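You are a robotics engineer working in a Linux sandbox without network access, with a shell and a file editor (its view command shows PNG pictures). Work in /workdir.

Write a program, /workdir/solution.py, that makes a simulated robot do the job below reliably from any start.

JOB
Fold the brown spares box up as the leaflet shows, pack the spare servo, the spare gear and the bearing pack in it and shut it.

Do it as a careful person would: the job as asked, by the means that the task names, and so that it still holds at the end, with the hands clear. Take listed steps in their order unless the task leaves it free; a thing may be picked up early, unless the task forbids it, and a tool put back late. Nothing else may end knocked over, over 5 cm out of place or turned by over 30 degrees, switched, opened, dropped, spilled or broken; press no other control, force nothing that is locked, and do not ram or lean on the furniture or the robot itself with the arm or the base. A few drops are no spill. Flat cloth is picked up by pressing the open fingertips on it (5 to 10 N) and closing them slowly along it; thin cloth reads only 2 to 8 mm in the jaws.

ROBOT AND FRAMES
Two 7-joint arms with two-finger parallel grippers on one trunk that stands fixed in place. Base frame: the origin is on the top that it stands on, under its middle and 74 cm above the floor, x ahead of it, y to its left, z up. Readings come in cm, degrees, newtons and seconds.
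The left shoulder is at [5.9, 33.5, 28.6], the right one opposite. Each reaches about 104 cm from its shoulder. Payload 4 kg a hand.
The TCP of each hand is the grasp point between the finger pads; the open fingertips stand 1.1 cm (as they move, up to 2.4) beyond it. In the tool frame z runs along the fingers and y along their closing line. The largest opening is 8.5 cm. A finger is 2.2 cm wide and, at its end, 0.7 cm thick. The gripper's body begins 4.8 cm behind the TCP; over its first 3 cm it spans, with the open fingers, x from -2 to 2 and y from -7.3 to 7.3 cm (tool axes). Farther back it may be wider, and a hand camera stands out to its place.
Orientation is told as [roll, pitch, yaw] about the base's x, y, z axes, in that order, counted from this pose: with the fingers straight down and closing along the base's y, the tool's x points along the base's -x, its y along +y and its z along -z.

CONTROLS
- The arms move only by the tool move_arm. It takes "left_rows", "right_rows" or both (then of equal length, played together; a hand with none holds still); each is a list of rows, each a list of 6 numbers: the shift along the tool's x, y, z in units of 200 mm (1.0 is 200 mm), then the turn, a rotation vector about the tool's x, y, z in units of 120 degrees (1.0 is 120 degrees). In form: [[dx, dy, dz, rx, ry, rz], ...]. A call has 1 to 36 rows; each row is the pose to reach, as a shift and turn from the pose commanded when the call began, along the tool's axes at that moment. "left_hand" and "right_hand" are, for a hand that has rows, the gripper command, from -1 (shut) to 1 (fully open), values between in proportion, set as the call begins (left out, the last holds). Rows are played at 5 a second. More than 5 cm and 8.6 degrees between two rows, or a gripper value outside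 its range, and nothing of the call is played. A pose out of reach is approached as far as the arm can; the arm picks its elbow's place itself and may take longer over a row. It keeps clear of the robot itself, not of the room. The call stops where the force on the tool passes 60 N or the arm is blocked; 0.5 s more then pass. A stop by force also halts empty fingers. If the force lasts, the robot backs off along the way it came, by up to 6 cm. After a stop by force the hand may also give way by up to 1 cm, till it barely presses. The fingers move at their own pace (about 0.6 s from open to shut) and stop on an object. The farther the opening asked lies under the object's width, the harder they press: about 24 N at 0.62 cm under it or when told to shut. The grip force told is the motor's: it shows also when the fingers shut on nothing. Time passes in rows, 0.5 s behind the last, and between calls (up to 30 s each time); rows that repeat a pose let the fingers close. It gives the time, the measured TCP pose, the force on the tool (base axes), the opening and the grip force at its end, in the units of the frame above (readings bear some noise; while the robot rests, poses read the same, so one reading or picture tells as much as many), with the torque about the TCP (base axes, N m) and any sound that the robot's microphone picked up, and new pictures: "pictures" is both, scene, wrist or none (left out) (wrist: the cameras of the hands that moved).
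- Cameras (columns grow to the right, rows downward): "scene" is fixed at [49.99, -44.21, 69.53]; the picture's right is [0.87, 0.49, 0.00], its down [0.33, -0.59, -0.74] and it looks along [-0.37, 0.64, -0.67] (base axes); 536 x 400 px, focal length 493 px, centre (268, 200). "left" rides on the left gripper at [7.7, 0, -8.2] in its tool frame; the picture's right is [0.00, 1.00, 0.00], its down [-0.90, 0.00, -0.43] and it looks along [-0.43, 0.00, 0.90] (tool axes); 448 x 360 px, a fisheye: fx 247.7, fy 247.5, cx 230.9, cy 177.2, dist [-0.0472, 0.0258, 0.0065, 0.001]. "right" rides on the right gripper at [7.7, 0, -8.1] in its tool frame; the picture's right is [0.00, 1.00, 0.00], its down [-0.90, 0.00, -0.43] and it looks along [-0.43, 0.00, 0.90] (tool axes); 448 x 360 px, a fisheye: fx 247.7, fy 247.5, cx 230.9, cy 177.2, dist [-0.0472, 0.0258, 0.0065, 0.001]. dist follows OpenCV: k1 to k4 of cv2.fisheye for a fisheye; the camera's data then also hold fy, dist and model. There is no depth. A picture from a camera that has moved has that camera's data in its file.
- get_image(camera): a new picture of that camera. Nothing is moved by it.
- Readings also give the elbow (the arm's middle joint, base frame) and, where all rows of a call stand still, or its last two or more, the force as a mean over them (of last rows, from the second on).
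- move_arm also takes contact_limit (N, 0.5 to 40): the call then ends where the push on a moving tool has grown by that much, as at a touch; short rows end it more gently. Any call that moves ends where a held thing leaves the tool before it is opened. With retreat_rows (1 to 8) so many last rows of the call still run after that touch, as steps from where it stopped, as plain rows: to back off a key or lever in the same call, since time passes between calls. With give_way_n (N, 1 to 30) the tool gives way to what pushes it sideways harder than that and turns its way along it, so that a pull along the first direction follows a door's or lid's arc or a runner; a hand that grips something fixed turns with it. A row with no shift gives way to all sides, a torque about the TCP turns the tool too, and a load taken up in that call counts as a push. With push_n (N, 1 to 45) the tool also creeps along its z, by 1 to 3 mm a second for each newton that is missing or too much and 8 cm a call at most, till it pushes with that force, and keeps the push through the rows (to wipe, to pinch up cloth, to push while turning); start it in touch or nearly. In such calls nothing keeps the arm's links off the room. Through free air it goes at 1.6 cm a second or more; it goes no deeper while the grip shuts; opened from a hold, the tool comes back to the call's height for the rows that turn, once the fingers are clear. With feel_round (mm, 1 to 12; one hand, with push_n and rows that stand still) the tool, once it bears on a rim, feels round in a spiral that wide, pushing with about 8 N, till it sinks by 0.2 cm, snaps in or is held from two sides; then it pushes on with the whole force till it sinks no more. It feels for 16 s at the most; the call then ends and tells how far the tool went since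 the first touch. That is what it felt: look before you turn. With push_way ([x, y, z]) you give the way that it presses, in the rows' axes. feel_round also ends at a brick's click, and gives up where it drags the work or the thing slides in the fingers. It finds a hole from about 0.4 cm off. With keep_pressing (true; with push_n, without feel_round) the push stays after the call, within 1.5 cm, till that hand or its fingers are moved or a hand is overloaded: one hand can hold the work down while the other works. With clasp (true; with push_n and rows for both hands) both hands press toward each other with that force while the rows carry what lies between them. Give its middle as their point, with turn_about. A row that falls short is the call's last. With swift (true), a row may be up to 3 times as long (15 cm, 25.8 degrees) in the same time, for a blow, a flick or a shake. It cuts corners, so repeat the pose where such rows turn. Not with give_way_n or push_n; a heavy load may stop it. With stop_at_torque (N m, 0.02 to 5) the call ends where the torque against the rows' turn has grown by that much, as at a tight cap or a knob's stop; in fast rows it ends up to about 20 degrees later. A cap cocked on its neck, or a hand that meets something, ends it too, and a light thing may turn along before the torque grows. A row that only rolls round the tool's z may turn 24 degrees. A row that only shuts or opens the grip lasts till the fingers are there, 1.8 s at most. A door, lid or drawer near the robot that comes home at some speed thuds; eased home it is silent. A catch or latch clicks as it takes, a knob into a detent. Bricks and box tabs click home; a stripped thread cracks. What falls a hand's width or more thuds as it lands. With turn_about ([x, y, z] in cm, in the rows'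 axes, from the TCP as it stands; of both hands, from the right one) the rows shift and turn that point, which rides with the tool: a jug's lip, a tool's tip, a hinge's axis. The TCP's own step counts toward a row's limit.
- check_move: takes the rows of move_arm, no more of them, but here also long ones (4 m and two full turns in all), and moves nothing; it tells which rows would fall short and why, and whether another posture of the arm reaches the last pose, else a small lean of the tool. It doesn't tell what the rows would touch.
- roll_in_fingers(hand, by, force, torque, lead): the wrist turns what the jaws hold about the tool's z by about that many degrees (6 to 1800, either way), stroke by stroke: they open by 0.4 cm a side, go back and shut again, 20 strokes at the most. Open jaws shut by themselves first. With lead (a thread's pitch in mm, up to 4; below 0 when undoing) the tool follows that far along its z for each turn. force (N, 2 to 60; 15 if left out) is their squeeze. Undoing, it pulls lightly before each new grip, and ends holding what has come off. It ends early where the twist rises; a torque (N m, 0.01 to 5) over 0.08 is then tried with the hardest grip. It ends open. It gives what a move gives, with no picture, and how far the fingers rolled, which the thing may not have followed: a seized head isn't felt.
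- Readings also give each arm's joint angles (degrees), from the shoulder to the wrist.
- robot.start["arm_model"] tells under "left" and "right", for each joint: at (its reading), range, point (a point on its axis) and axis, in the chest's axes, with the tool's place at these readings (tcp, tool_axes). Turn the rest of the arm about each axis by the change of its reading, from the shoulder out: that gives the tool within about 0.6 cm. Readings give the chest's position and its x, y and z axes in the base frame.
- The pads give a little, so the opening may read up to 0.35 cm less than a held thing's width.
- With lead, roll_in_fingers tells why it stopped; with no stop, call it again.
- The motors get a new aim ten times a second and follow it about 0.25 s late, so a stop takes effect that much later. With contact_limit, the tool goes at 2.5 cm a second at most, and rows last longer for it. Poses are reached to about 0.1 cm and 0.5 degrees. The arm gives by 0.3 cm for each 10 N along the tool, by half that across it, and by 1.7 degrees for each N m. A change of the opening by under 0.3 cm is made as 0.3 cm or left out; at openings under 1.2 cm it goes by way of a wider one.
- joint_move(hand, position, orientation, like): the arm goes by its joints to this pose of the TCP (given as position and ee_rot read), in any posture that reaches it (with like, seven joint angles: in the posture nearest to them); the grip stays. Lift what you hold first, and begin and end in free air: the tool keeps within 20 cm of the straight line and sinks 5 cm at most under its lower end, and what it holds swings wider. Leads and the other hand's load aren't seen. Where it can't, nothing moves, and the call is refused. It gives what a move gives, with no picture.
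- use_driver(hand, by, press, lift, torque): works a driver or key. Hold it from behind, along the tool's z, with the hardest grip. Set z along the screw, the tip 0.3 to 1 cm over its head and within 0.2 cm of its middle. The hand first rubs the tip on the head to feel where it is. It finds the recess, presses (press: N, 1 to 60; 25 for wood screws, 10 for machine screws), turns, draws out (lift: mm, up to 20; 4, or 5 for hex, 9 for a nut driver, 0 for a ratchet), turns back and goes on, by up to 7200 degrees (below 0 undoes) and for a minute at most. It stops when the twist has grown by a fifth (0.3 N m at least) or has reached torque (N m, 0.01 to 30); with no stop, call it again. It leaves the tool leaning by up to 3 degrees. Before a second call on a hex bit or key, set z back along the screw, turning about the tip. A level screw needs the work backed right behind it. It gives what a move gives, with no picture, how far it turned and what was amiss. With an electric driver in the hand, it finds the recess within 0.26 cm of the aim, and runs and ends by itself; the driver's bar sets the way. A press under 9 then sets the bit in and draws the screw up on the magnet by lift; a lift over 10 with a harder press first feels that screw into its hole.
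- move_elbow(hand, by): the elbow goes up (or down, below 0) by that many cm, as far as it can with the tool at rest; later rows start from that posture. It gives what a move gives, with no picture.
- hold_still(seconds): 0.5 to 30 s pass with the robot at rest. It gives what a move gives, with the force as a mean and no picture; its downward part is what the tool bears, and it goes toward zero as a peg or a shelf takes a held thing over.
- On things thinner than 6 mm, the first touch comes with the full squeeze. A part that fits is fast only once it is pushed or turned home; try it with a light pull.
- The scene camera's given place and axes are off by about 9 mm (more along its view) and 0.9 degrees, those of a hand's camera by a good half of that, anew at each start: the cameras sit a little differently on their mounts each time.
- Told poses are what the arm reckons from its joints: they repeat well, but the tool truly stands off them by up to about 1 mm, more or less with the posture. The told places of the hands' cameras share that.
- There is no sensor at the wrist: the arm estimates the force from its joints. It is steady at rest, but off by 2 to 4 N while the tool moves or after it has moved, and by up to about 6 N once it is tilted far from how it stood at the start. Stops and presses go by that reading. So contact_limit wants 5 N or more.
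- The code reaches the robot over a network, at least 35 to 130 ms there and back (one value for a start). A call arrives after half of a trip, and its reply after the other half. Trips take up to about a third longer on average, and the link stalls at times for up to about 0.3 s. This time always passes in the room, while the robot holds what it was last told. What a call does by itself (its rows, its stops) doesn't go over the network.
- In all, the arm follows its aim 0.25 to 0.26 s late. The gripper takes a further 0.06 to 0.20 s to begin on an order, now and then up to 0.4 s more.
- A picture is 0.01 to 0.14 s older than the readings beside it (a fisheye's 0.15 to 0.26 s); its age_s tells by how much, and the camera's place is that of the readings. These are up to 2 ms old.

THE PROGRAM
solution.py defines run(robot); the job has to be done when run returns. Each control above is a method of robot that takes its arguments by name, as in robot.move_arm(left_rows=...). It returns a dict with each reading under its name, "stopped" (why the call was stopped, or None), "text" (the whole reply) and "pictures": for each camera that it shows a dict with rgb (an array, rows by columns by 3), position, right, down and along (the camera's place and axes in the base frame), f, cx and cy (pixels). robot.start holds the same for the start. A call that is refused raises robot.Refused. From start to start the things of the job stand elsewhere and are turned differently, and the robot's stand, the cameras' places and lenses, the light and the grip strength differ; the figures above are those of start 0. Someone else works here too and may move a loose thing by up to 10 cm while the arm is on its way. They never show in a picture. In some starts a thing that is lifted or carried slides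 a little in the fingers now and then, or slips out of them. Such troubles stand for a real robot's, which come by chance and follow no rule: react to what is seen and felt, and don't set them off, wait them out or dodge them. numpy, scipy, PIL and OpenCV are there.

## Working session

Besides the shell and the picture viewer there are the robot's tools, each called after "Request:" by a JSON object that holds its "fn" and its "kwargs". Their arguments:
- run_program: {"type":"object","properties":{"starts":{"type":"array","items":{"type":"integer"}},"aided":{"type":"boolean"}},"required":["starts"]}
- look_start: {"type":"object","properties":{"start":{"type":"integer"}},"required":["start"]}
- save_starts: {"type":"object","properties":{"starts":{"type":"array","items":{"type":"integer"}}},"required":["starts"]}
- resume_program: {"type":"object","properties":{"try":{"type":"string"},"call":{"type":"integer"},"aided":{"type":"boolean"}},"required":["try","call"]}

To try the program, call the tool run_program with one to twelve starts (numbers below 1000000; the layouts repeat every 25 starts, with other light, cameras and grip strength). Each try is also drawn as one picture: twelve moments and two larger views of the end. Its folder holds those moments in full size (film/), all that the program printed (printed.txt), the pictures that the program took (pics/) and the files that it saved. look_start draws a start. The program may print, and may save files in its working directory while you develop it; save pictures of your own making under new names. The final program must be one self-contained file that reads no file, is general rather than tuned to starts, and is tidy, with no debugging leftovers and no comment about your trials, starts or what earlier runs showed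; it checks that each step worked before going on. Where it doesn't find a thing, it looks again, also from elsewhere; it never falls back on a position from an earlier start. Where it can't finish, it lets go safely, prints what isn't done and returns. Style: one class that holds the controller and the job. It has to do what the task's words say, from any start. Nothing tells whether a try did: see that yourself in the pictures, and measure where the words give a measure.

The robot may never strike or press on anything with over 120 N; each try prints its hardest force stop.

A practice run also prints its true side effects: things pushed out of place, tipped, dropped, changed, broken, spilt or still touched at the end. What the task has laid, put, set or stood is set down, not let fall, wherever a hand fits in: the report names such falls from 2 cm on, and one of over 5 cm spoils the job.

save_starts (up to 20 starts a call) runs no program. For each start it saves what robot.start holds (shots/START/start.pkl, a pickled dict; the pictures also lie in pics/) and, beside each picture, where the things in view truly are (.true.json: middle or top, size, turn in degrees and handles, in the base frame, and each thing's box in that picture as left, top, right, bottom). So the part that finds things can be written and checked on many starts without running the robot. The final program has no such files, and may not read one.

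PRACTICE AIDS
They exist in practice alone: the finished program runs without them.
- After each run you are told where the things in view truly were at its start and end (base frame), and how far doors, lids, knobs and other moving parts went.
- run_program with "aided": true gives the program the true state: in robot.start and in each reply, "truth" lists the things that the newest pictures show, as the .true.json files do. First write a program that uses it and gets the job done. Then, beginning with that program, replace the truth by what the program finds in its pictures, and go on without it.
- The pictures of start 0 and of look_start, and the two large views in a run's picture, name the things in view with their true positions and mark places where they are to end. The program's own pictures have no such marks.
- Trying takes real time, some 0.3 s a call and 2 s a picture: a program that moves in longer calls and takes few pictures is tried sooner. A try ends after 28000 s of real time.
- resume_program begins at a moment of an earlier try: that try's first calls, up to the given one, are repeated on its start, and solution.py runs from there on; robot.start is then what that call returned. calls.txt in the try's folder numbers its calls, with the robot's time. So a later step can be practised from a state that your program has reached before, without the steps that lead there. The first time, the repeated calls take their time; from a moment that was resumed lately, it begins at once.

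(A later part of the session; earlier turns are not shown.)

View /workdir/runs/135_start7004/film.png

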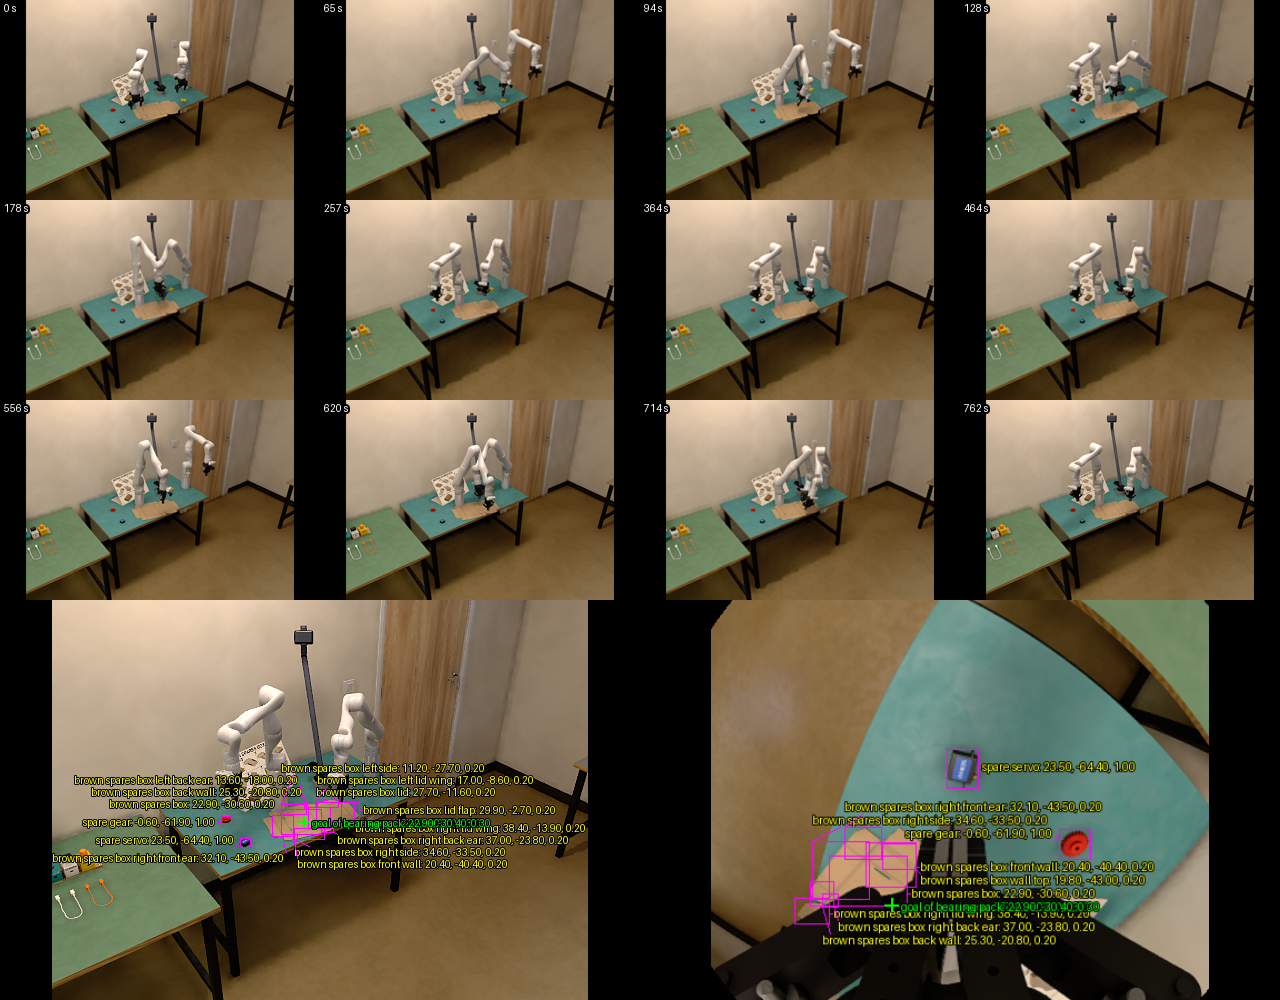

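View /workdir/runs/135_start7002/film.png

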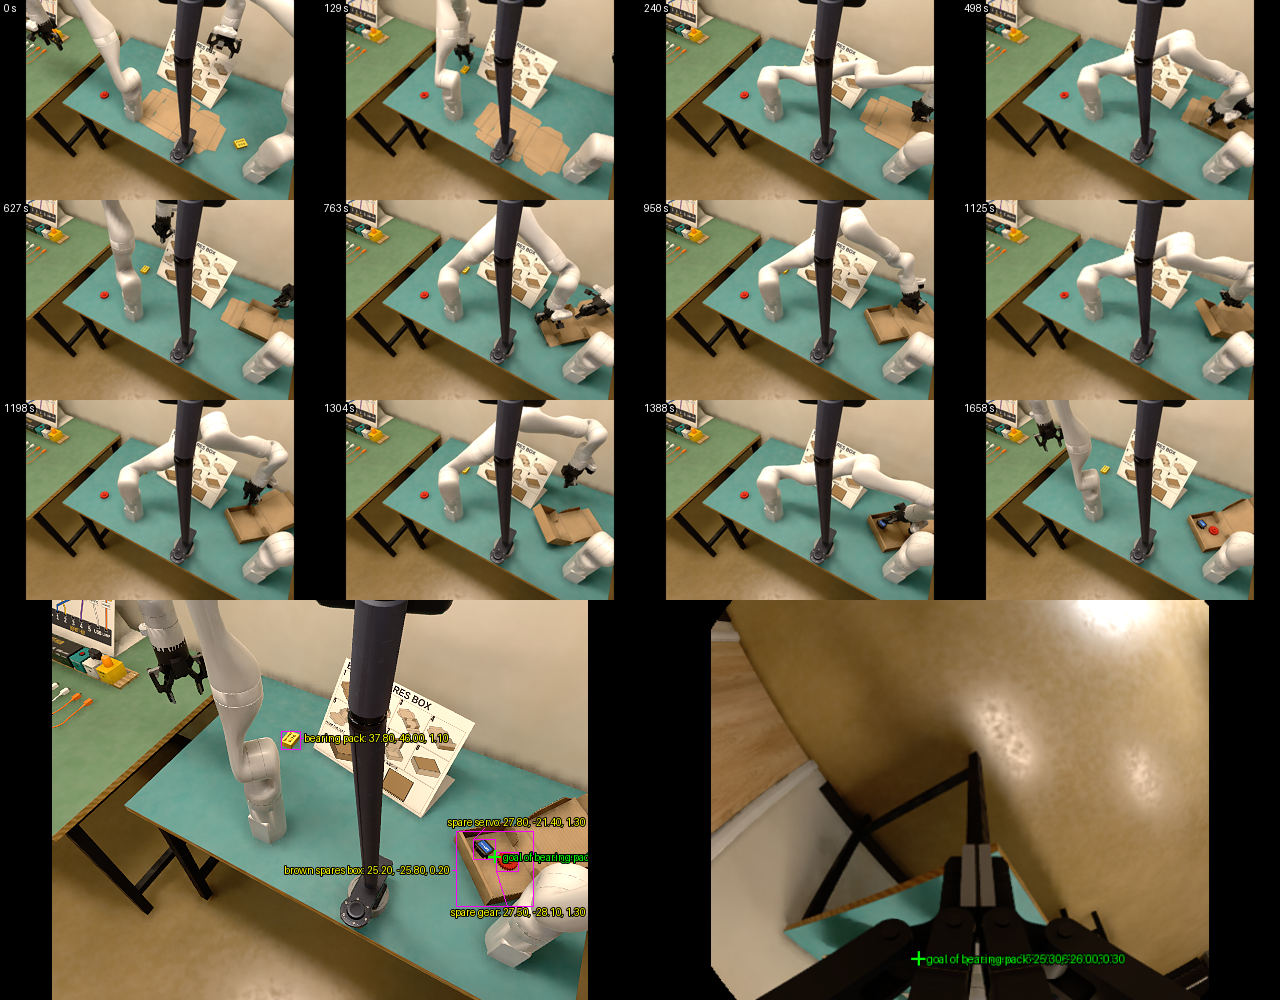

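```bash
cd /workdir && cat src/f_job.py | head -270
```

```text
    # ----------------------------------------------------------------------------- moving things
    @staticmethod
    def has_moved(before, after, size=11.5, slack=2.0):
        """Whether two poses of a thing differ by over slack; a turn counts by what it does at a distance of size."""
        return np.abs(wrap(after - before)) @ [1.0, 1.0, np.radians(size)] > slack

    def tow(self, entry):
        """Slide the box one leg nearer to where an entry of the plan wants it."""
        stroke = tow_stroke(self.angles)
        pinch = bool(raised_sides(self.angles))
        goal = entry.pose if pinch else np.append(entry.pose[:2], self.pose[2])
        vias = [leg.poses[-1] for leg in entry.legs[:-1] if self.has_moved(self.pose, leg.poses[-1])]
        entry.legs = self.tow_legs(self.pose, goal, self.angles, stroke, vias)
        if entry.legs is None:
            self.make_plan()
            return
        self.clear_items()
        hand, index, poses = entry.legs[0].hand, entry.legs[0].index, entry.legs[0].poses
        places = to_world(poses, stroke.places[index, 1])
        turns = spin(Z, poses[:, 2]) @ stroke.turns[index, 1]
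        self.make_room(hand, places, turns)
        self.go(hand, to_world(self.pose, stroke.places[index, 0]), turns[0], opening=stroke.openings[0])
        stayed = self.look()
        if self.has_moved(poses[0], self.pose):
            return
        (over, down), (turn, _) = self.placed(self.pose, stroke, index)
        if not stayed:
            self.make_room(hand, places, turns)
            self.go(hand, over, turn, opening=stroke.openings[0])
        if pinch:
            self.follow(hand, [over, down], turn)
            self.grip(hand, 0.0)
            if 0.12 < self.opening(hand) < 0.8:
                self.follow(hand, places[1:], turns[1:], step=1.5)
                self.pose = self.pose_held(hand, stroke, index)
            self.release(hand, stroke.openings[0])
        else:
            way = np.append(poses[-1, :2] - self.pose[:2], 0.0)
            way *= min(1.0, 13.0 / np.linalg.norm(way))
            slip = 0.3 * way
            self.follow(hand, [over - slip / 2], turn)
            self.drag(hand, down - slip / 2, way + slip)
            self.pose = self.pose + way
        self.look()

    def stand_up(self):
        """Bring the box, which lies tipped back on its lid, down on its floor."""
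        stroke = righting_stroke(self.angles)
        costs = np.array([self.reach_costs(hand, self.pose, stroke)[0] for hand in HANDS])
        if costs.min() == np.inf:
            raise Unfinished("the box lies tipped back where no arm can stand it up")
        side, index = np.unravel_index(np.argmin(costs), costs.shape)
        hand, (places, turns) = HANDS[side], self.placed(self.pose, stroke, index)
        self.make_room(hand, places, turns)
        self.go(hand, places[0], turns[0], opening=stroke.openings[0])
        self.follow(hand, places[1:2], contact_limit=12.0)
        self.grip(hand, 0.0)
        if 0.12 < self.opening(hand) < 0.8:
            self.follow(hand, places[2:], turns[2:], step=0.5)
        self.release(hand, stroke.openings[0])

    def drag(self, hand, place, way, force=12.0, clearance=0.7):
        """Come down from a clearance, press on the flat blank or an item, and slide it along the table."""
        self.follow(hand, [place + clearance * Z])
        self.touch(hand, -(clearance + 1.0) * Z)
        shifts = np.linspace(0.0 * way, way, int(np.linalg.norm(way) / 0.65) + 2)
        self.push(hand, force, -Z, [*np.zeros((5, 3)), *shifts, way])
        self.let_go(hand)

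    def nudge(self, name, length=7.0):
        """Slide an item that no arm can grasp to where one can.  Returns False if that cannot be done either."""
        stroke, start = nudge_stroke(length), self.items[name]
        if min(self.grasp_costs(hand, name, start[None]).min() for hand in HANDS) < np.inf:
            return False
        ways = np.arange(0.0, 360.0, 15.0)
        frames, goals = start * [1, 1, 0] + ways[:, None] * Z, start + length * heading(ways)
        path = np.linspace(start, goals, 5, axis=1)[:, 2:] * [1, 1, 0] + ITEM_HEIGHT * Z
        room = np.minimum(self.room_distance(path), inside(self.table, path)).min(-1) - ITEM_RADIUS
        room = np.minimum(room, self.loose_gap((path, np.array([ITEM_RADIUS])), besides=name))
        tolls = np.min([self.grasp_costs(hand, name, goals).min(-1) for hand in HANDS], 0)
        tolls = np.minimum(tolls, 30.0) + shortfall(room, 3.0, -2.0)
        fingers = hand_balls(to_world(frames[:, None], stroke.places[:, 1]),
                             spin(Z, ways)[:, None] @ stroke.turns[:, 1])
        tolls = tolls[:, None] + shortfall(self.loose_gap(fingers, besides=name), 1.2, -0.4)
        costs = np.array([self.reach_costs(hand, frames, stroke) for hand in HANDS]) + tolls
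        if costs.min() == np.inf:
            return False
        side, way, index = np.unravel_index(np.argmin(costs), costs.shape)
        hand, ahead, (places, turns) = HANDS[side], heading(ways[way]), self.placed(frames[way], stroke, index)
        if self.hover(name, hand, places[0], turns[0], 0.0):
            places += (self.items[name] - start) * [1, 1, 0]
            if stroke.on_top[index]:
                self.drag(hand, places[1] - TOP_LEAD * ahead, length * ahead, force=8.0, clearance=4.0)
            else:
                self.follow(hand, places, contact_limit=10.0)
                self.shift(hand, 7.0 * Z - ahead)
            self.find_again(name)
        return True

    def find_again(self, name, cameras=CAMERAS):
        """Bring an item's pose up to date.  Returns whether the arms could stay where they are for that."""
        seen = self.see_item(name, self.views_of(self.shoot(cameras)), sought=True)
        if not seen:
            self.seek_item(name)
        return seen

    def hover(self, name, hand, position, turn, opening):
        """Take a hand over an item and look at it closely.  Returns whether it lies where it was thought to."""
        before = self.items[name]
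        self.go(hand, position, turn, opening)
        stayed = self.find_again(name, [hand])
        if self.has_moved(before, self.items[name], 5.0, slack=5.0 if name in self.tumbled else 2.0):
            return False
        if not stayed:
            self.go(hand, position, turn, opening)
        return True

    def pose_held(self, hand, stroke, index):
        """The box's pose, from that of the hand that pinches it."""
        position, turn = self.measured(hand)
        yaw = azimuth_of((turn @ stroke.turns[index, 1].T)[:, 0])
        return np.append((position - to_world([0, 0, yaw], stroke.places[index, 1]))[:2], yaw)

    def release(self, hand, opening):
        """Open the fingers and rise."""
        for _ in range(2):
            self.grip(hand, opening)
        self.shift(hand, 7.0 * Z)

    def carry(self, name, goals, tolls, height=0.0):
        """Pick an item up and set it down at the best of some poses.  Returns False if no arm can."""
        stroke = self.grasps[name]
        choice = self.choose_grasp(name, goals, tolls, height)
        if choice is None:
            return False
        hand, index, goal = choice
        width = stroke.widths[index]
        (over, down), (turn, _) = self.placed(self.items[name], stroke, index)
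        (above, set_down), (end_turn, _) = self.placed(goal, stroke, index)
        self.make_room(hand, np.array([over, down, above, set_down]), np.array([turn, turn, end_turn, end_turn]))
        if not self.hover(name, hand, over, turn, width + JAW_ROOM):
            return True
        (over, down), (turn, _) = self.placed(self.items[name], stroke, index)
        self.follow(hand, [over, down + 3.0 * Z], turn)
        self.touch(hand, -3.0 * Z, limit=10.0, step=0.5)
        self.grip(hand, 0.0)
        self.loads[hand] = name

        def holding():
            return 1.2 < self.opening(hand) < width + JAW_ROOM - 0.4

        if holding() and not self.shift(hand, over - down):
            try:
                self.go(hand, above + height * Z, end_turn)
            except Unfinished:
                if holding():
                    raise
        if holding():
            self.follow(hand, [self.position[hand] * [1, 1, 0] + (set_down[2] + height + 2.5) * Z])
        if holding():
            self.touch(hand, -2.6 * Z, limit=8.0, step=0.3)
        self.slipped = self.slipped - {name} if holding() else self.slipped | {name}
        self.tumbled |= self.slipped
        self.items[name] = goal + (self.position[hand] - set_down) * [1, 1, 0]
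        self.release(hand, max(self.opening(hand), width) + 1.4)
        self.loads[hand] = None
        if name in self.slipped:
            self.find_again(name)
        else:
            self.see_item(name, self.views_of(self.shoot()))
        return True

    def clear_items(self):
        """Move the items that lie where the box or the hands will have to go."""
        for name in ITEMS:
            for _ in range(5):
                if name in self.packed or self.in_the_way(self.items[name][None])[0] <= 0:
                    break
                spots = self.free_spots(name)
                tolls = 0.1 * np.linalg.norm(spots[:, :2] - self.items[name][:2], axis=-1)
                if not (self.carry(name, spots, tolls) or self.nudge(name)):
                    break

    def pack(self, name):
        """Put an item on its place on the box's floor; one that has slipped in is taken up and set down anew."""
        def within(x, y):
            return (np.abs(to_local(self.pose, self.items[name] * [1, 1, 0]))[:2] < [x, y]).all()

        for _ in range(10):
            if within(6.8, 4.6) and name not in self.slipped:
                break
            slot = to_world(self.pose, [*ITEMS[name].slot, 0.0])
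            if not self.carry(name, slot + np.arange(0.0, 360.0, 30.0)[:, None] * Z, np.zeros(12), CARD):
                spots = self.free_spots(name)
                reach = np.max([self.grasp_costs(hand, name, spots).min(-1) for hand in HANDS], 0)
                if not (self.carry(name, spots, reach) or self.nudge(name)):
                    self.seek_item(name)
        if not within(8.5, 6.5):
            raise Unfinished(f"the {name} could not be packed")
        self.packed.append(name)

    # ---------------------------------------------------------------------------------- folding
    def reach_station(self):
        """Get the box to where the next step can be done.  Returns the working hand and both variants."""
        for _ in range(14):
            if is_tipped(self.angles):
                self.stand_up()
                self.look()
                continue
            self.clear_items()
            entry = self.plan[0]
            cost, *choice = self.assign(self.pose, entry.name)
            cost += self.step_room(self.pose, entry.name, self.angles)[0]
            off = np.linalg.norm(self.pose[:2] - entry.pose[:2])
            if cost < max(entry.cost + 2.5, FAIR_COST) and off < 3.0:
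                entry.legs = []
                return choice
            if off < 0.7 and (abs(wrap(self.pose[2] - entry.pose[2])) < 2.0 or not raised_sides(self.angles)):
                self.make_plan()
            else:
                self.tow(entry)
        raise Unfinished("the box could not be moved to where the arms reach it")

    def bring_hands(self, hand, i, k):
        """Bring both hands over their places for the next step.  Returns whether they got there."""
        step = self.steps[self.plan[0].name]
        moves = [(arm, *(part[0] for part in self.placed(self.pose, stroke, index)), stroke.openings[0])
                 for arm, stroke, index in ((OTHER[hand], step.hold, k), (hand, step.work, i))]
        if self.arm_gap(*moves[0]) < 2.0:
            moves.reverse()
        try:
            self.go(*moves[0])
            self.travel(*moves[1])
        except Unfinished:
            for arm in HANDS:
                self.park(arm)
            return False
        return True

    def engage(self):
        """Get the box and both hands ready for the next step.  Returns the working hand and both variants."""
        for _ in range(4):
            choice = self.reach_station()
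            if self.bring_hands(*choice):
                before, stayed = self.pose, self.look()
                if not self.has_moved(before, self.pose) and (stayed or self.bring_hands(*choice)):
                    return choice
        raise Unfinished("the hands could not be brought to the box")

    def overbend(self, hand, seconds):
        """Make up for the arm's give at the end of a swing, and stay there while the crease sets."""
        goal = self.position[hand]
        for _ in range(2):
            lag = goal - self.measured(hand)[0]
            if np.linalg.norm(lag) > 0.12 and np.linalg.norm(self.force(hand)) < 20.0:
                self.shift(hand, lag * min(1.0, 0.7 / np.linalg.norm(lag)))
        self.wait(seconds)

    def feel_edge(self, hand, place, outward, force):
        """Slide the fingers along the table until they bear on a flat panel's edge.  Returns whether they do."""
        self.follow(hand, [place - 0.15 * Z], step=0.25)
        rest, way = self.force(hand) @ outward, EDGE_GAP - 0.3
        while (place - self.measured(hand)[0]) @ outward < EDGE_GAP + 1.5:
            if self.shift(hand, -way * outward, step=0.2):
                break
            missing = force - (self.force(hand) @ outward - rest)
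            if missing < 1.0:
                return True
            way = np.clip(0.035 * missing, 0.12, 0.4)
```

```bash
cd /workdir && cat src/f_job.py | tail -n +271; cat my/mk.sh; ls runs/135_start7004 ; head -c 1500 runs/135_start7004/calls.txt
```

```text
        return False

    def swing_panel(self, name, hand, places, attempt):
        """Crease a panel or an ear, then let it spring back under the fingers.  Returns whether all felt right."""
        swing = np.array([state[name] for state in self.steps[name].work.states])
        outward = spin(Z, self.pose[2]) @ PANELS[name][2]
        if self.follow(hand, [places[1] + 0.8 * Z * (name in CREASES)], contact_limit=12.0):
            return False
        flat = name in CREASES and self.angles.get(name, 0.0) < 12.0
        felt = flat and self.feel_edge(hand, places[1], outward, 14.0 + 2.0 * min(attempt, 3))
        if felt:
            places = places + ((self.measured(hand)[0] - places[1]) @ outward + EDGE_GAP) * outward
            places += np.outer(np.interp(swing, [20, 70], [1.0, 0.0]), self.position[hand] - places[2])
            stopped = self.follow(hand, places[3:12], step=0.2) or self.follow(hand, places[12:])
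        else:
            stopped = self.follow(hand, places[1:])
        if stopped and np.linalg.norm(self.position[hand] - places[-1]) > 2.0:
            return False
        self.overbend(hand, {"inner wall": 3.0, "lid flap": 0.5}.get(name, 15.0))
        self.follow(hand, places[swing > 0.4 * swing[-1]][::-2])
        self.shift(hand, (1.5 * outward if name in CREASES else 0.0) + 0.5 * Z)
        return felt or not flat

    def raise_front_wall(self, hand, places):
        """Swing the front wall up by the inner wall.  Returns whether the fingers had hold of that."""
        if self.follow(hand, places[1:2], contact_limit=12.0):
            return False
        self.grip(hand, 0.0)
        pinched = self.opening(hand) > 0.12
        if pinched:
            self.follow(hand, places[2:])
            self.wait(5.0)
            self.follow(hand, places[-1:-8:-1])
        for _ in range(2):
            self.grip(hand, 4.0)
        return pinched

    def rub_down(self, hand, lean):
        """Keep the fingers flat against the inner wall and draw it down, by friction and by the step above the pads."""
        frame = spin(Z, self.pose[2])
        for _ in range(36):
            _, squeeze, press = self.force(hand) @ frame
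            position, turn = self.measured(hand)
            _, y, z = to_local(self.pose, position + TIP * turn[:, 2])
            if press > (38.0 if self.clicked else 42.0) or z < 0.9 or y < -7.6:
                return
            skew = np.clip(0.7 * (np.degrees(-turn[:, 2] @ frame[:, 1]) - lean), -1.0, 1.0)
            step = [0.0, np.clip(0.04 * (squeeze - 21.0), -0.3, 0.1), -0.28 * (squeeze > 17.0 or press > 8.0)]
            if self.shift(hand, frame @ step, turns=spin(frame @ X, skew) @ self.turn[hand], step=0.11):
                return

    def roll_over(self, hand, places):
        """Push the front wall up and take the fingers down inside it.  Returns whether they got there.

        The inner wall may land on the ears' tips; it slides off as the fingers go on toward the front.
        """
        if self.follow(hand, places[:2]) or self.follow(hand, places[2:6], step=0.5, contact_limit=20.0):
            return False
        for x, y, z in places[6:]:
            lowest = self.position[hand][2] - (48.0 - self.force(hand)[2]) / 28.0
            self.follow(hand, [(x, y, max(z, lowest))], step=0.15)
        self.angles["inner wall"] = max(self.angles["inner wall"], 55.0)
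        return self.measured(hand)[0][2] < places[-1, 2] + 1.5

    def level_ridge(self, hand, place):
        """Press down the strip that joins the front wall to the latched inner wall, so that it lies level."""
        self.follow(hand, [np.append(spot[:2], 6.5 + TIP) for spot in (self.position[hand], place)])
        if self.touch(hand, -2.0 * Z):
            self.push(hand, 44.0, -Z, np.zeros((24, 3)))
        self.let_go(hand, rise=1.0)

    def latch_inner_wall(self, hand):
        """Roll the inner wall over the ears and rub it down.  Returns whether its tabs clicked home."""
        frame, turn = spin(Z, self.pose[2]), self.turn[hand]
        places = to_world(self.pose, on_tips((frame.T @ turn)[None], roll_path(self.angles)[0])[0])
        self.clicked = False
        if self.roll_over(hand, places):
            self.angles.update(UNLATCHED)
            for lean in (0.0, 1.0, -0.7):
                self.rub_down(hand, lean)
                if self.clicked:
                    break
                self.shift(hand, (places[-1] - self.position[hand]) * Z, step=0.2)
            at_wall = self.measured(hand)[0]
            self.follow(hand, [at_wall + 0.3 * Z], step=0.3)
            self.follow(hand, [self.position[hand] + frame @ [0.0, 1.5, 0.3]], turn, step=0.5)
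            if self.clicked:
                self.level_ridge(hand, at_wall - frame @ Y)
        return self.clicked

    def raise_back_wall(self, hand, places):
        """Swing the back wall up with the lid.  Returns whether the hand went all the way."""
        stopped = self.follow(hand, places[1:3], step=1.0) or self.follow(hand, places[3:])
        if not stopped:
            self.wait(15.0)
            self.follow(hand, places[:12:-1])
        self.shift(hand, spin(Z, self.pose[2]) @ [0.0, 3.0, 3.0])
        return not stopped

    def shut_lid(self, rear, paths):
        """Shut the lid with both hands.  Returns whether its flap went in and it went down."""
        front, phases, frame = OTHER[rear], self.steps["lid"].work.phases, spin(Z, self.pose[2])

        def part(hand, phase, step, **options):
            places, turns = paths[hand]
            return self.follow(hand, places[phases == phase] + drift, turns[phases == phase], step=step, **options)

        drift = self.take_hold(front, paths[front][0][1], frame @ BRACE, 35.0)
        if drift is None:
            self.let_go(front, -frame @ BRACE)
            return False
        self.pose = self.pose + drift
        part(rear, "push", 2.0)
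        self.let_go(front, -frame @ BRACE, 0.2)
        part(front, "unbrace", 2.0)
        part(front, "reach", 4.0)
        part(front, "take", 0.5)
        part(rear, "stop", 3.0)
        tucked = not part(front, "tuck", 0.3, contact_limit=18.0)
        part(front, "leave", 0.15)
        part(front, "over", 2.0)
        shut = tucked and not part(front, "press", 0.2, contact_limit=20.0)
        if shut:
            self.wait(15.0)
        self.shift(front, 3.0 * Z, step=0.3)
        self.shift(rear, frame @ [0.0, 2.0, 0.0], step=0.3)
        self.shift(front, 7.0 * Z)
        self.shift(rear, 10.0 * Z)
        return shut

    def fold_held(self, name, hand, paths, attempt):
        """Fold with one hand while the other holds the box down.  Returns whether the stroke went through."""
        for arm, (places, turns) in paths.items():
            self.follow(arm, places[:1], turns[:1])
        holder, spots = OTHER[hand], paths[OTHER[hand]][0]
        way_down = spots[spots[:, 2] > spots[-1, 2] + 2.0]
        self.follow(holder, way_down, step=1.0)
        drift = self.take_hold(holder, spots[-1], -Z, 45.0 if name == "wall top" else 38.0)
        through = False
        if drift is not None:
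            self.pose, places = self.pose + drift, paths[hand][0] + drift
            if name == "front wall":
                through = self.raise_front_wall(hand, places)
            elif name == "wall top":
                through = self.latch_inner_wall(hand)
            elif name == "back wall":
                through = self.raise_back_wall(hand, places)
            else:
                through = self.swing_panel(name, hand, places, attempt)
            height = max(self.position[hand][2] + 4.0, places[0, 2], 9.5)
            self.follow(hand, [np.append(place[:2], height) for place in (self.position[hand], places[0])])
        self.let_go(holder, rise=0.5)
        self.follow(holder, [*way_down[::-1], way_down[0] + 2.0 * Z], step=1.0)
        return through

    def fold_next(self, attempt):
        """Try the next step of the plan once.  Returns its name and whether it worked."""
        hand, i, k = self.engage()
        name = self.plan[0].name
        step = self.steps[name]
        paths = {hand: self.placed(self.pose, step.work, i), OTHER[hand]: self.placed(self.pose, step.hold, k)}
        step.work.cost[i] += 1.5                # another try had better go about it differently
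        step.hold.cost[k] += 1.0
        through = self.shut_lid(hand, paths) if name == "lid" else self.fold_held(name, hand, paths, attempt)
        if "wing" in name:                      # the box has been tipped back, and may have stayed so
            self.angles.update(TIPPED)
        return name, self.check_step(name, through)

    def check_step(self, name, through):
        """See whether a step has worked; look again closely unless its stroke went through and it clearly has."""
        def enough():
            return all(self.angles[crease] >= least for crease, least in ENOUGH[name].items())

        before = self.angles
        self.look(name, through)
        if name in HARD_TO_SEE or not (through and enough()):
            likely, shots = through or enough(), self.close_shots(name)
            self.angles = before
            self.look(name, likely, shots)
        if enough():
            self.angles.update({crease: angle for crease, angle in OUTCOME[name].items() if crease not in ENOUGH[name]})
        return enough()

    # ---------------------------------------------------------------------------------- the job
    def do_job(self):
        """Look round, plan, and work through the plan."""
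        self.survey()
        self.make_plan()
        self.reach_station()
        self.study_blank()
        self.do_steps()

    def do_steps(self):
        """Fold step by step, trying each up to six times, and pack the items before the lid is shut."""
        attempt = 0
        while self.plan:
            if self.plan[0].name == "lid":
                self.reach_station()
                for name in ITEMS:
                    if name not in self.packed:
                        self.pack(name)
            name, worked = self.fold_next(attempt)
            attempt = 0 if worked else attempt + 1
            if worked:
                self.done.append(self.plan.pop(0).name)
            elif attempt == 6:
                raise Unfinished(f"the {name} did not stay folded")
        for hand in HANDS:
            self.park(hand)
# usage: mk.sh script [run call]
cd /workdir; cat src/*.py my/dev.py > solution.py
python - "$2" "$3" >> solution.py <<'F'
import sys,pickle,glob,zlib,base64
if sys.argv[1]:
    S=pickle.load(open(glob.glob(f'runs/{sys.argv[1]}*/states.pkl')[0],'rb')); n=int(sys.argv[2])
    print('STATE =',(n,base64.b64encode(zlib.compress(S[n]))))
else: print('STATE = None')
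F
cat my/$1.py >> solution.py; python -m py_compile solution.py
calls.txt
film
film.png
pics
printed.txt
solution.py
1 6.5 s move_arm
2 8.3 s move_arm
3 9.3 s hold_still
4 9.4 s get_image
5 9.5 s get_image
6 17.1 s joint_move
7 24.8 s joint_move
8 25.9 s hold_still
9 26.0 s get_image
10 26.1 s get_image
11 26.1 s get_image
12 58.9 s move_arm
13 59.6 s move_arm
14 64.6 s move_arm
15 65.8 s move_elbow
16 66.6 s move_arm
17 67.7 s hold_still
18 67.7 s get_image
19 69.1 s move_arm
20 70.9 s move_arm
21 72.7 s move_arm
22 73.7 s move_arm
23 74.6 s move_elbow
24 77.8 s move_arm
25 79.1 s move_elbow
26 79.9 s move_arm
27 80.9 s move_arm
28 83.3 s move_arm
29 84.8 s move_arm
30 86.2 s move_arm
31 87.2 s move_arm
32 88.3 s hold_still
33 88.4 s get_image
34 88.5 s get_image
35 88.6 s get_image
36 90.0 s move_elbow
37 93.6 s move_arm
38 94.5 s move_elbow
39 95.2 s move_arm
40 96.3 s hold_still
41 96.4 s get_image
42 96.5 s get_image
43 96.6 s get_image
44 98.2 s move_arm
45 99.1 s move_arm
46 101.4 s move_arm
47 104.4 s move_arm
48 105.7 s move_arm
49 106.8 s move_arm
50 107.8 s hold_still
51 107.9 s get_image
52 108.0 s get_image
53 108.1 s get_image
54 109.3 s move_elbow
55 112.9 s move_arm
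56 114.1 s move_elbow
57 114.9 s move_arm
58 119.0 s move_arm
59 120.6 s move_elbow
60 122.1 s move_arm
61 123.2 s hold_still
62 123.3 s get_image
63 126.5 s move_arm
64 127.7 s move_elbow
65 128.6 s move_elbow
66 129.5 s move_arm
67 130.6 s hold_still
68 130.7 s get_image
69 131.6 s move_elbow
70 137.6 s move_arm
71 138.8 s move_elbow
72 139.7 s move_elbow
73 140.6 s move_arm
74 141.7 s hold_still
75 141.8 s get
```

```bash
cd /workdir && cat my/dev.py my/jv.py && sh my/mk.sh jv && cat src/d_plan.py
```

```text
# ---- dev only
import pickle, time, base64, zlib, traceback
np.set_printoptions(suppress=True, linewidth=200, precision=1)
USE_TRUTH = False
REC = []; LOG = []; _print = print
def print(*a): LOG.append(' '.join(map(str, a)))
def gapinfo(o):
    B = []
    for h in HANDS:
        R = Rotation.from_euler('xyz', o[h + '_ee_rot'], degrees=True).as_matrix() @ TOOL_DOWN; p = np.array(o[h + '_position'])
        B.append((arm_balls(h, p, R, o[h + '_opening'], np.array(o[h + '_elbow'])), arm_balls(h, p, R, o[h + '_opening'])))
    g = cdist(B[0][0][0], B[1][0][0]) - B[0][0][1][:, None] - B[1][0][1]; i, j = np.unravel_index(np.argmin(g), g.shape)
    return f'gap {g.min():.1f} balls {i} {j} model {ball_gap(B[0][1], B[1][1]):.1f} j3 {o["left_joint angles"][2]} {o["right_joint angles"][2]}'
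class Spy:
    def __init__(s, robot):
        s._r = robot; s.start = robot.start; s.Refused = robot.Refused; s.n = 0; s.T = {}; s.fresh = set(); s.note(robot.start)
    def note(s, o):
        for t in o.get('truth', []): s.T[t['name']] = t; s.fresh.add(t['name'])
    def __getattr__(s, k):
        f = getattr(s._r, k)
        def g(**a):
            s.n += 1; o = f(**a); s.note(o); t = o.get('text', '')
            for l in t.split('\n'):
                if 'heard' in l: print('   ', s.n, l[:100])
                if 'out of reach' in l and k != 'move_elbow': print('   ', s.n, 'SHORT', l[:200])
            st = o.get('stopped')
            if 'other arm' in t and k != 'check_move': print('    NOTE', gapinfo(o))
            if st and 'as was asked' not in st: print('   ', s.n, 'STOP', st[:150])
            return o
        return g
    def box(s):
        t = s.T.get('brown spares box')
        if t is None: return None, {}
        return np.array([*t['centre'][:2], t['yaw']]), {n[17:]: t['now'] for n, t in s.T.items() if 'now' in t and n in s.fresh and n.startswith('brown')}
def short(n): return ''.join(x[0] for x in n.split()) if ' ' in n else n
def wrapm(name, fn):
    old = getattr(BoxPacker, name); setattr(BoxPacker, name, lambda s, *a, **k: fn(old, s, *a, **k))
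def _shoot(old, s, *a, **k):
    if not getattr(s, 'closing', 0): s.robot.fresh = set()
    out = old(s, *a, **k); s.shots = out
    if len(out) == 3: s.first = out
    return out
wrapm('shoot', _shoot)
def _look(old, s, step=None, likely=True, shots=None):
    prior = (s.pose.copy(), dict(s.angles)); names = ENOUGH.get(step, ()); n0 = s.robot.n
    if shots: s.first = shots; print('  NOTE close', [c for c, _, _ in shots])
    try: stayed = old(s, step, likely, shots)
    finally:
        p, A = s.robot.box()
        REC.append(dict(shots=[(c, {**q, 'rgb': cv2.imencode('.jpg', q['rgb'], [1, 97])[1]}, b) for c, q, b in s.first], prior=prior, step=step, truth=(p, A), gains=s.gains, mounts=dict(s.mounts), table=s.table,
                        items={n: s.robot.T.get(n) for n in ITEMS}, n=s.robot.n, close=bool(shots)))
    if not likely: print('  NOTE unlikely')
    if s.has_moved(prior[0], s.pose): print('  NOTE box moved', s.robot.n, prior[0], s.pose)
    if s.robot.n > n0 + 4: print('  NOTE look took', s.robot.n - n0, 'calls')
    if p is not None:
        d = wrap(s.pose - p)
        if step or np.abs(d) @ [1, 1, .2] > 0.5:
            print('  look', s.robot.n, p, 'err', d.round(2).tolist(), s.robot.T['brown spares box']['tilt'] or '', {short(k): (round(float(s.angles.get(k, 0))), round(v)) for k, v in A.items() if k in names or abs(v - s.angles.get(k, 0)) > 9})
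    elif step: print('  look', s.robot.n, s.pose, {short(k): round(float(s.angles.get(k, 0))) for k in names})
    return stayed
wrapm('look', _look)
def _cal(old, s, views):
    ok = old(s, views); p, _ = s.robot.box()
    if not ok or p is not None and np.abs(wrap(s.pose - p)) @ [1, 1, .2] > 0.6: print('  calibrate', ok, s.pose, p)
    return ok
wrapm('calibrate', _cal)
def _plan(old, s):
    t = time.time(); old(s); o = ''; last = None
    for p in s.plan:
        if last is None or (p.pose != last).any(): o += f' | {p.pose.round()}'
        last = p.pose; o += f" {short(p.name)}:{p.cost:.0f}"
    print('plan', s.pose.round(), f'{time.time() - t:.0f}s', o)
wrapm('make_plan', _plan)
def _tow(old, s, goal):
    a = s.pose; old(s, goal); print('  tow', s.robot.n, a.round(), '->', s.pose, 'goal', goal.pose.round())
wrapm('tow', _tow)
def _carry(old, s, name, *a):
    p = s.items[name]; r = old(s, name, *a); t = s.robot.T.get(name)
    print('  carry', s.robot.n, name, p.round(), '->', s.items[name], r, t and (t['centre'], t['tilt'])); return r
wrapm('carry', _carry)
KEYS = ('gains', 'mounts', 'table', 'pose', 'angles', 'items', 'packed', 'done', 'plan')
STATES = {}
def keep(s):
    STATES[s.robot.n + getattr(s, 'n0', 0)] = pickle.dumps(({k: getattr(s, k) for k in KEYS}, ROOM, s.position, s.turn))
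def _fold(old, s, attempt):
    keep(s); print(f'== {s.robot.n + getattr(s, "n0", 0)} {s.plan[0].name} t={s.reading["t"]:.0f}'); r = old(s, attempt)
    if not r[1]: print('  FAILED', r[0])
    return r
def _engage(old, s):
    hand, i, k = old(s); st = s.steps[s.plan[0].name]; f = lambda v: ' '.join(f'{x:.1f}' for x in v)
    print('  by', hand, 'x', f(st.work.turns[i, 0][:, 0]), 'z', f(st.work.turns[i, 0][:, 2]), 'hold', f(st.hold.places[k, -1]), 'z', f(st.hold.turns[k, 0][:, 2])); return hand, i, k
wrapm('engage', _engage)
wrapm('fold_next', _fold)
def _pack(old, s, name):
    keep(s); print(f'== {s.robot.n + getattr(s, "n0", 0)} pack {name}'); return old(s, name)
wrapm('pack', _pack)
def _over(old, s, hand, seconds):
    old(s, hand, seconds)
    if VERBOSE: print('  top', hand, s.force(hand))
wrapm('overbend', _over)
VERBOSE = False
ROOM = None; _rd = room_distances
def room_distances(*a):
    global ROOM
    ROOM = a; return _rd(*a)
def dev_run(robot, body, state=None):
    global ROOM
    b = BoxPacker(Spy(robot)); t0 = time.time()
    if state:
        b.n0, blob = state; d, ROOM, b.position, b.turn = pickle.loads(zlib.decompress(base64.b64decode(blob))); b.__dict__.update(d); b.room = _rd(*ROOM)
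    try: body(b); print('FINISHED'); _print('FINISHED')
    except Exception as e:
        print('UNFINISHED', repr(e), b.robot.n, [f'{f.name}:{f.lineno}' for f in traceback.extract_tb(e.__traceback__) if f.name[0] not in '<_'][2:]); _print(LOG[-1][:300])
    finally:
        print(f't={b.reading["t"]:.0f} calls={b.robot.n} real={time.time() - t0:.0f}')
        open('log.txt', 'w').write('\n'.join(LOG) + '\n'); pickle.dump(REC, open('rec.pkl', 'wb')); pickle.dump(STATES, open('states.pkl', 'wb'))
def rd(s, h, tag='', cams=()):
    u = spin(Z, s.pose[2]); p, R = s.measured(h); s.robot.fresh = set()
    for c in cams: s.robot.get_image(camera=c)
    q, A = s.robot.box(); o = ''
    if cams:
        o = f"box {to_local(s.pose, [*q[:2], 0])[:2].round(1).tolist()} " + str({short(k): round(v) for k, v in A.items() if abs(v - s.seen.get(k, -9)) > 1.5 and (k in s.seen or abs(v) > 2)}).replace("'", '')
        s.seen.update({k: v for k, v in A.items() if abs(v - s.seen.get(k, -9)) > 1.5})
    print(tag, 'tip', to_local(s.pose, p + TIP * R[:, 2]).round(2).tolist(), 'lag', ((s.position[h] - p) @ u).round(2).tolist(), 'F', s.force(h) @ u, o)
BoxPacker.seen = {}
def _feel(old, s, hand, place, outward, force):
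    r = old(s, hand, place, outward, force); p = s.measured(hand)[0]
    e = float((p - place) @ outward + EDGE_GAP)
    print('  edge', r, round(e, 2), 'lag', round(float((p - s.position[hand]) @ outward), 2), 'z', round(float((p - place)[2]), 2), 'F', round(float(s.force(hand) @ outward), 1), round(float(s.force(hand)[2]), 1), 'NOTE' if abs(e) > 0.7 or not r else ''); return r
wrapm('feel_edge', _feel)
def _hold(old, s, hand, place, way, force):
    r = old(s, hand, place, way, force); u = spin(Z, s.pose[2]); o = ''
    if HOLDLOG:
        s.robot.get_image(camera='scene'); q, _ = s.robot.box()
        if q is not None: o = f'box {to_local(s.pose, [*q[:2], 0])[:2].round(2).tolist()} {wrap(q[2] - s.pose[2]):.1f}'
    print('  hold', 'NOTE none' if r is None else (r @ u)[:2].round(2).tolist(), s.force(hand) @ u, o); return r
wrapm('take_hold', _hold)
HOLDLOG = False
def _nudge(old, s, name):
    p = s.items[name]; r = old(s, name); t = s.robot.T.get(name)
    print('  NOTE nudge', s.robot.n, name, p.round(), '->', s.items[name], r, t and (t['centre'], t['tilt'])); return r
wrapm('nudge', _nudge)
def _seek(old, s, name):
    print('  NOTE seek', s.robot.n, name); old(s, name)
wrapm('seek_item', _seek)
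def _roll(old, s, hand, places):
    s.peak = 0; r = old(s, hand, places); print('  roll', r, 'peak', round(s.peak), 'NOTE' if s.peak > 25 or not r else ''); return r
wrapm('roll_over', _roll)
def _play(old, s, hand, *a, **k):
    r = old(s, hand, *a, **k); s.peak = max(getattr(s, 'peak', 0), s.force(hand)[2]); return r
wrapm('play', _play)
def _settle(old, s, hand, position, turn):
    e = s.posture_error(hand); t = s.reading['t']; q = s.reading[hand + '_joint angles']; r = old(s, hand, position, turn)
    if e > 110 and s.room is not None: print('  NOTE unwind', s.robot.n, hand, q, r)
    elif s.room is not None: print('  posture', s.robot.n, hand, round(e), 'bend', q[5], r or 'NOTE refused', f"{s.reading['t'] - t:.1f}s", round(s.posture_error(hand)))
    return r
wrapm('take_posture', _settle)
def _hover(old, s, name, *a):
    p = s.items[name]; r = old(s, name, *a)
    if not r: print('  NOTE hover', s.robot.n, name, p, s.items[name])
    return r
wrapm('hover', _hover)
def _close(old, s, name):
    s.closing = 1; r = old(s, name); s.closing = 0; return r
wrapm('close_shots', _close)
def _up(old, s):
    n = s.robot.n; old(s); print('  stand up', n, s.robot.n, 'peak', round(s.peak_any))
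wrapm('stand_up', lambda old, s: (setattr(s, 'peak_any', 0), _up(old, s)))
def _play2(old, s, hand, *a, **k):
    r = old(s, hand, *a, **k); s.peak_any = max(getattr(s, 'peak_any', 0), np.linalg.norm(s.force(hand))); return r
wrapm('play', _play2)
def run(robot): dev_run(robot, BoxPacker.do_steps if STATE else BoxPacker.do_job, STATE)

    # --------------------------------------------------------------------------------- planning
    @staticmethod
    def placed(pose, stroke, index):
        """The places and orientations of a stroke's variant in the base frame."""
        return to_world(pose, stroke.places[index]), spin(Z, pose[2]) @ stroke.turns[index]

    def reach_costs(self, hand, poses, stroke):
        """What each variant of a stroke costs this arm, for each pose of the thing that it acts on."""
        poses = np.reshape(poses, (-1, 1, 1, 3))
        places = to_world(poses, stroke.places[:, stroke.samples])
        turns = spin(Z, poses[..., 2]) @ stroke.turns[:, stroke.samples]
        joints = arm_joints(hand, places, turns)
        across = -np.sign(SHOULDER[hand][1]) * places[..., -1, 1]
        cost = stroke.cost + shortfall(joint_room(joints).min(-1), 9.0, 0.0) + 0.06 * np.maximum(across, 0.0)
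        cost += 1.5 * (np.abs(joints[..., 5]).max(-1) / 90.0) ** 2
        cost += 0.2 * np.maximum((-np.sign(SHOULDER[hand][1]) * joints[..., 0]).max(-1) - 95.0, 0.0)
        if stroke.presses:                      # an outstretched arm gives way, the more so with a leaning hand
            tilts = np.degrees(np.arccos(np.clip(-turns[..., 2, 2], -1.0, 1.0)))
            cost += shortfall((joints[..., 2] - 0.05 * tilts ** 2).min(-1), 20.0, 0.0) / 2
        cost[np.abs(np.diff(joints, axis=-2)).max((-1, -2), initial=0) > 100] = np.inf
        able = np.isfinite(cost)
        balls = arm_balls(hand, places[able], turns[able], stroke.openings.max(), elbow_place(hand, joints[able]))
        cost[able] += shortfall(self.room_gap(balls).min(-1), 4.0, 1.0)
        return cost

    def assign(self, pose, name):
        """The best way to do a step with the box at pose: its cost, the working hand and both variants."""
        def balls(hand, stroke, variants, samples):
            places, turns = (part[:, samples] for part in self.placed(pose, stroke, variants))
            return arm_balls(hand, places, turns, stroke.openings.max())

        step, best = self.steps[name], (np.inf, None, None, None)
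        if step.righting and all(np.isinf(self.reach_costs(hand, pose, step.righting)).all() for hand in HANDS):
            return best
        for hand in HANDS:
            cost = self.reach_costs(hand, pose, step.work).T - step.least
            if cost.min() + step.hold.cost.min() >= best[0]:
                continue
            cost = cost + self.reach_costs(OTHER[hand], pose, step.hold)
            i, k = np.unravel_index(np.argsort(cost + step.crowding, axis=None)[:16], cost.shape)
            gap = arms_gap(balls(hand, step.work, i, step.work.samples), balls(OTHER[hand], step.hold, k, step.beside))
            total = cost[i, k] + shortfall(gap.min(-1), *HAND_MARGIN)
            n = int(np.argmin(total))
            if total[n] < best[0]:
                best = (float(total[n]), hand, i[n], k[n])
        return best

    def box_room(self, poses, angles, needed=()):
        """By how much the box, and some needed points, would stay on the table and off what is fixed."""
        poses = np.reshape(poses, (-1, 1, 3))
        bearing = [[x, y, 0.0] for x in (-6.5, 6.5) for y in (-9.0, 9.0)] + [[0.0, 14.0, 0.0]] + list(needed)
        clear = self.room_distance(to_world(poses, box_rim(angles))).min(-1) - 1.5
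        return np.minimum(clear, inside(self.table, to_world(poses, bearing)).min(-1) - 1.0)

    def tow_leg(self, poses, stroke):
        """The best hand and variant to slide the box through poses, or None."""
        costs = np.array([self.reach_costs(hand, poses, stroke).max(0) for hand in HANDS])
        hand, index = np.unravel_index(np.argmin(costs), costs.shape)
        return SimpleNamespace(hand=HANDS[hand], index=index, poses=poses) if costs.min() < 14 else None

    def tow_legs(self, start, goal, angles, stroke, vias=()):
        """Straight legs that bring the box to goal, or None; vias are stops that have served before."""
        goal = np.append(goal[:2], start[2] + wrap(goal[2] - start[2]))
        least = min(*self.box_room([start, goal], angles), 0.0) - 0.5
        scatter = np.array([12.0, 12.0, 25.0 if raised_sides(angles) else 0.0])
        ways = [[], *([*vias[n:]] for n in reversed(range(len(vias))))]
        for attempt in range(150):
            shares = np.sort(self.random.uniform(0.0, 1.0, (1 + (attempt > 80), 3)), 0)
            detours = self.random.normal(0, min(attempt / 40, 1), shares.shape) * scatter
            ways.append(start + (goal - start) * shares + detours)
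        for way in ways:
            stops = [start, *(via + 360.0 * np.round((start[2] - via[2]) / 360.0) * Z for via in way), goal]
            paths = [np.linspace(a, b, int(np.abs((b - a) / [2.0, 2.0, 4.0]).max()) + 2)
                     for a, b in zip(stops, stops[1:])]
            if self.box_room(np.concatenate(paths), angles).min() >= least:
                legs = [self.tow_leg(poses, stroke) for poses in paths]
                if all(legs):
                    return legs
        return None

    def step_room(self, poses, name, angles):
        """What a step costs for the box being near an edge or a fixed thing."""
        work, support = self.steps[name].work, self.steps[name].support
        moving = [crease for crease in PANELS if len({state.get(crease) for state in work.states}) > 1]
        states = [{**angles, **{crease: work.states[j].get(crease, 0.0) for crease in moving}}
                  for j in work.samples[1::2]]
        return shortfall(np.min([self.box_room(poses, state, support) for state in states], 0), 2.0, 0.0) / 3

    def next_station(self, poses, bounds, stages, here, angles):
        """Of poses, the one at which the most of the next steps go well: the pose, those steps, and the way there."""
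        def worth_at(k, exact):
            steps, worth, state = [], -np.abs(wrap(poses[k] - here)) @ toll, angles
            for stage in stages:
                ranked = sorted((bounds[name][k], name) for name in stage)
                for bound, name in ranked:
                    cost = bound
                    if exact and bound < (FAIR_COST if steps else np.inf):
                        cost = self.step_room(poses[k], name, state)[0] + self.assign(poses[k], name)[0]
                    if cost < (FAIR_COST if steps else np.inf):
                        steps.append((name, cost))
                        worth, state = worth + FAIR_COST - cost, {**state, **OUTCOME[name]}
                if not set(stage) <= {name for name, _ in steps}:
                    break
            return worth if steps else -np.inf, steps

        toll = np.array([0.08, 0.08, 0.05] if raised_sides(angles) else [0.25, 0.25, 1e3])
        stroke = tow_stroke(angles)
        hopes = np.array([worth_at(k, False)[0] for k in range(len(poses))])
        best, station = -100.0, None
        for k in np.argsort(-hopes):
            if hopes[k] <= best:
                break
            worth, steps = worth_at(k, True)
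            legs = self.tow_legs(here, poses[k], angles, stroke) if worth > best else None
            if legs:
                best, station = worth, (poses[k], steps, legs)
        if station is None:
            raise Unfinished(f"no place was found where both arms can fold the {stages[0][0]}")
        return station

    def make_plan(self):
        """Choose the order of the steps and where the box stands for each; the flat blank cannot be turned."""
        def grid(spacing, yaws):
            offsets = np.stack(np.meshgrid(*[np.arange(-75.0, 76.0, spacing)] * 2, yaws), -1).reshape(-1, 3)
            reach = [np.linalg.norm((self.pose + offsets)[:, :2] - SHOULDER[hand][:2], axis=-1) for hand in HANDS]
            return self.pose + offsets[np.max(reach, 0) < 74]

        poses = np.concatenate([grid(1.5, [0.0]), grid(3.0, np.setdiff1d(np.arange(-180.0, 180.0, 15.0), 0.0))])
        poses = poses[(poses[:, 0] > -3) & (self.box_room(poses, self.angles) > -8)]
        stages = remaining(STAGES, self.done)
        bounds, angles = {}, self.angles
        for stage in stages:
            for name in stage:
                step, bounds[name] = self.steps[name], self.step_room(poses, name, angles)
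                for batch in np.array_split(np.flatnonzero(bounds[name] < np.inf), 20):
                    cost = np.min([self.reach_costs(hand, poses[batch], step.work) for hand in HANDS], 0)
                    bounds[name][batch] += (cost + (step.hold.cost + step.crowding).min(1)).min(1) - step.least + 0.5
            for name in stage:
                angles = {**angles, **OUTCOME[name]}
        self.plan, here, angles = [], self.pose, self.angles
        while stages:
            here, steps, legs = self.next_station(poses, bounds, stages, here, angles)
            for name, cost in steps:
                rim = box_rim({**angles, "back wall": 0.0} if "wing" in name else angles)
                self.plan.append(SimpleNamespace(name=name, pose=here, cost=cost, legs=legs, rim=rim))
                angles, legs = {**angles, **OUTCOME[name]}, []
            stages = remaining(stages, dict(steps))

    def in_the_way(self, spots):
        """By how much items at these spots would lie within the room that the plan still needs."""
        gaps = []
        for entry in self.plan:
            for poses, margin in [(entry.pose, 5.0), *((leg.poses[:, None], 1.5) for leg in entry.legs)]:
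                gaps.append(cdist(spots[:, :2], to_world(poses, entry.rim).reshape(-1, 3)[:, :2]).min(1) - margin)
        return ITEM_RADIUS - np.min(gaps, 0)

    def grasp_costs(self, hand, name, poses, height=0.0):
        """What each way of grasping an item costs this arm, for each of its poses."""
        stroke = self.grasps[name]
        cost = self.reach_costs(hand, poses, stroke)
        k, i = np.nonzero(np.isfinite(cost))
        places = to_world(poses[k], stroke.places[i, -1]) + height * Z
        opening = stroke.widths[i].max(initial=0.0) + 1.2
        gap = self.loose_gap(hand_balls(places, spin(Z, poses[k, 2]) @ stroke.turns[i, -1], opening), besides=name)
        cost[k, i] += shortfall(gap, 1.2, -0.4)
        return cost

    def choose_grasp(self, name, goals, tolls, height):
        """The best hand, grasp and goal to move an item by, or None."""
        costs = np.array([self.grasp_costs(hand, name, self.items[name][None])
                          + self.grasp_costs(hand, name, goals, height) + tolls[:, None] for hand in HANDS])
        hand, goal, index = np.unravel_index(np.argmin(costs), costs.shape)
        return (HANDS[hand], index, goals[goal]) if costs.min() < np.inf else None

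    def free_spots(self, name):
        """Poses on the bare table, out of the plan's way, where an item may wait."""
        spots = GROUND[::4, ::4].reshape(-1, 3)
        spots = spots[(inside(self.table, spots) > 6) & (self.room_distance(spots + 3 * Z) > 8)]
        spots = spots[self.in_the_way(spots) < -1.5]
        spots = spots[cdist(spots, to_world(self.pose, box_rim(self.angles))).min(1) > 8]
        spots = spots[self.loose_gap((spots[:, None], np.array([7.0])), besides=name) > 0]
        return np.concatenate([spots + yaw * Z for yaw in range(0, 360, 60)])
```

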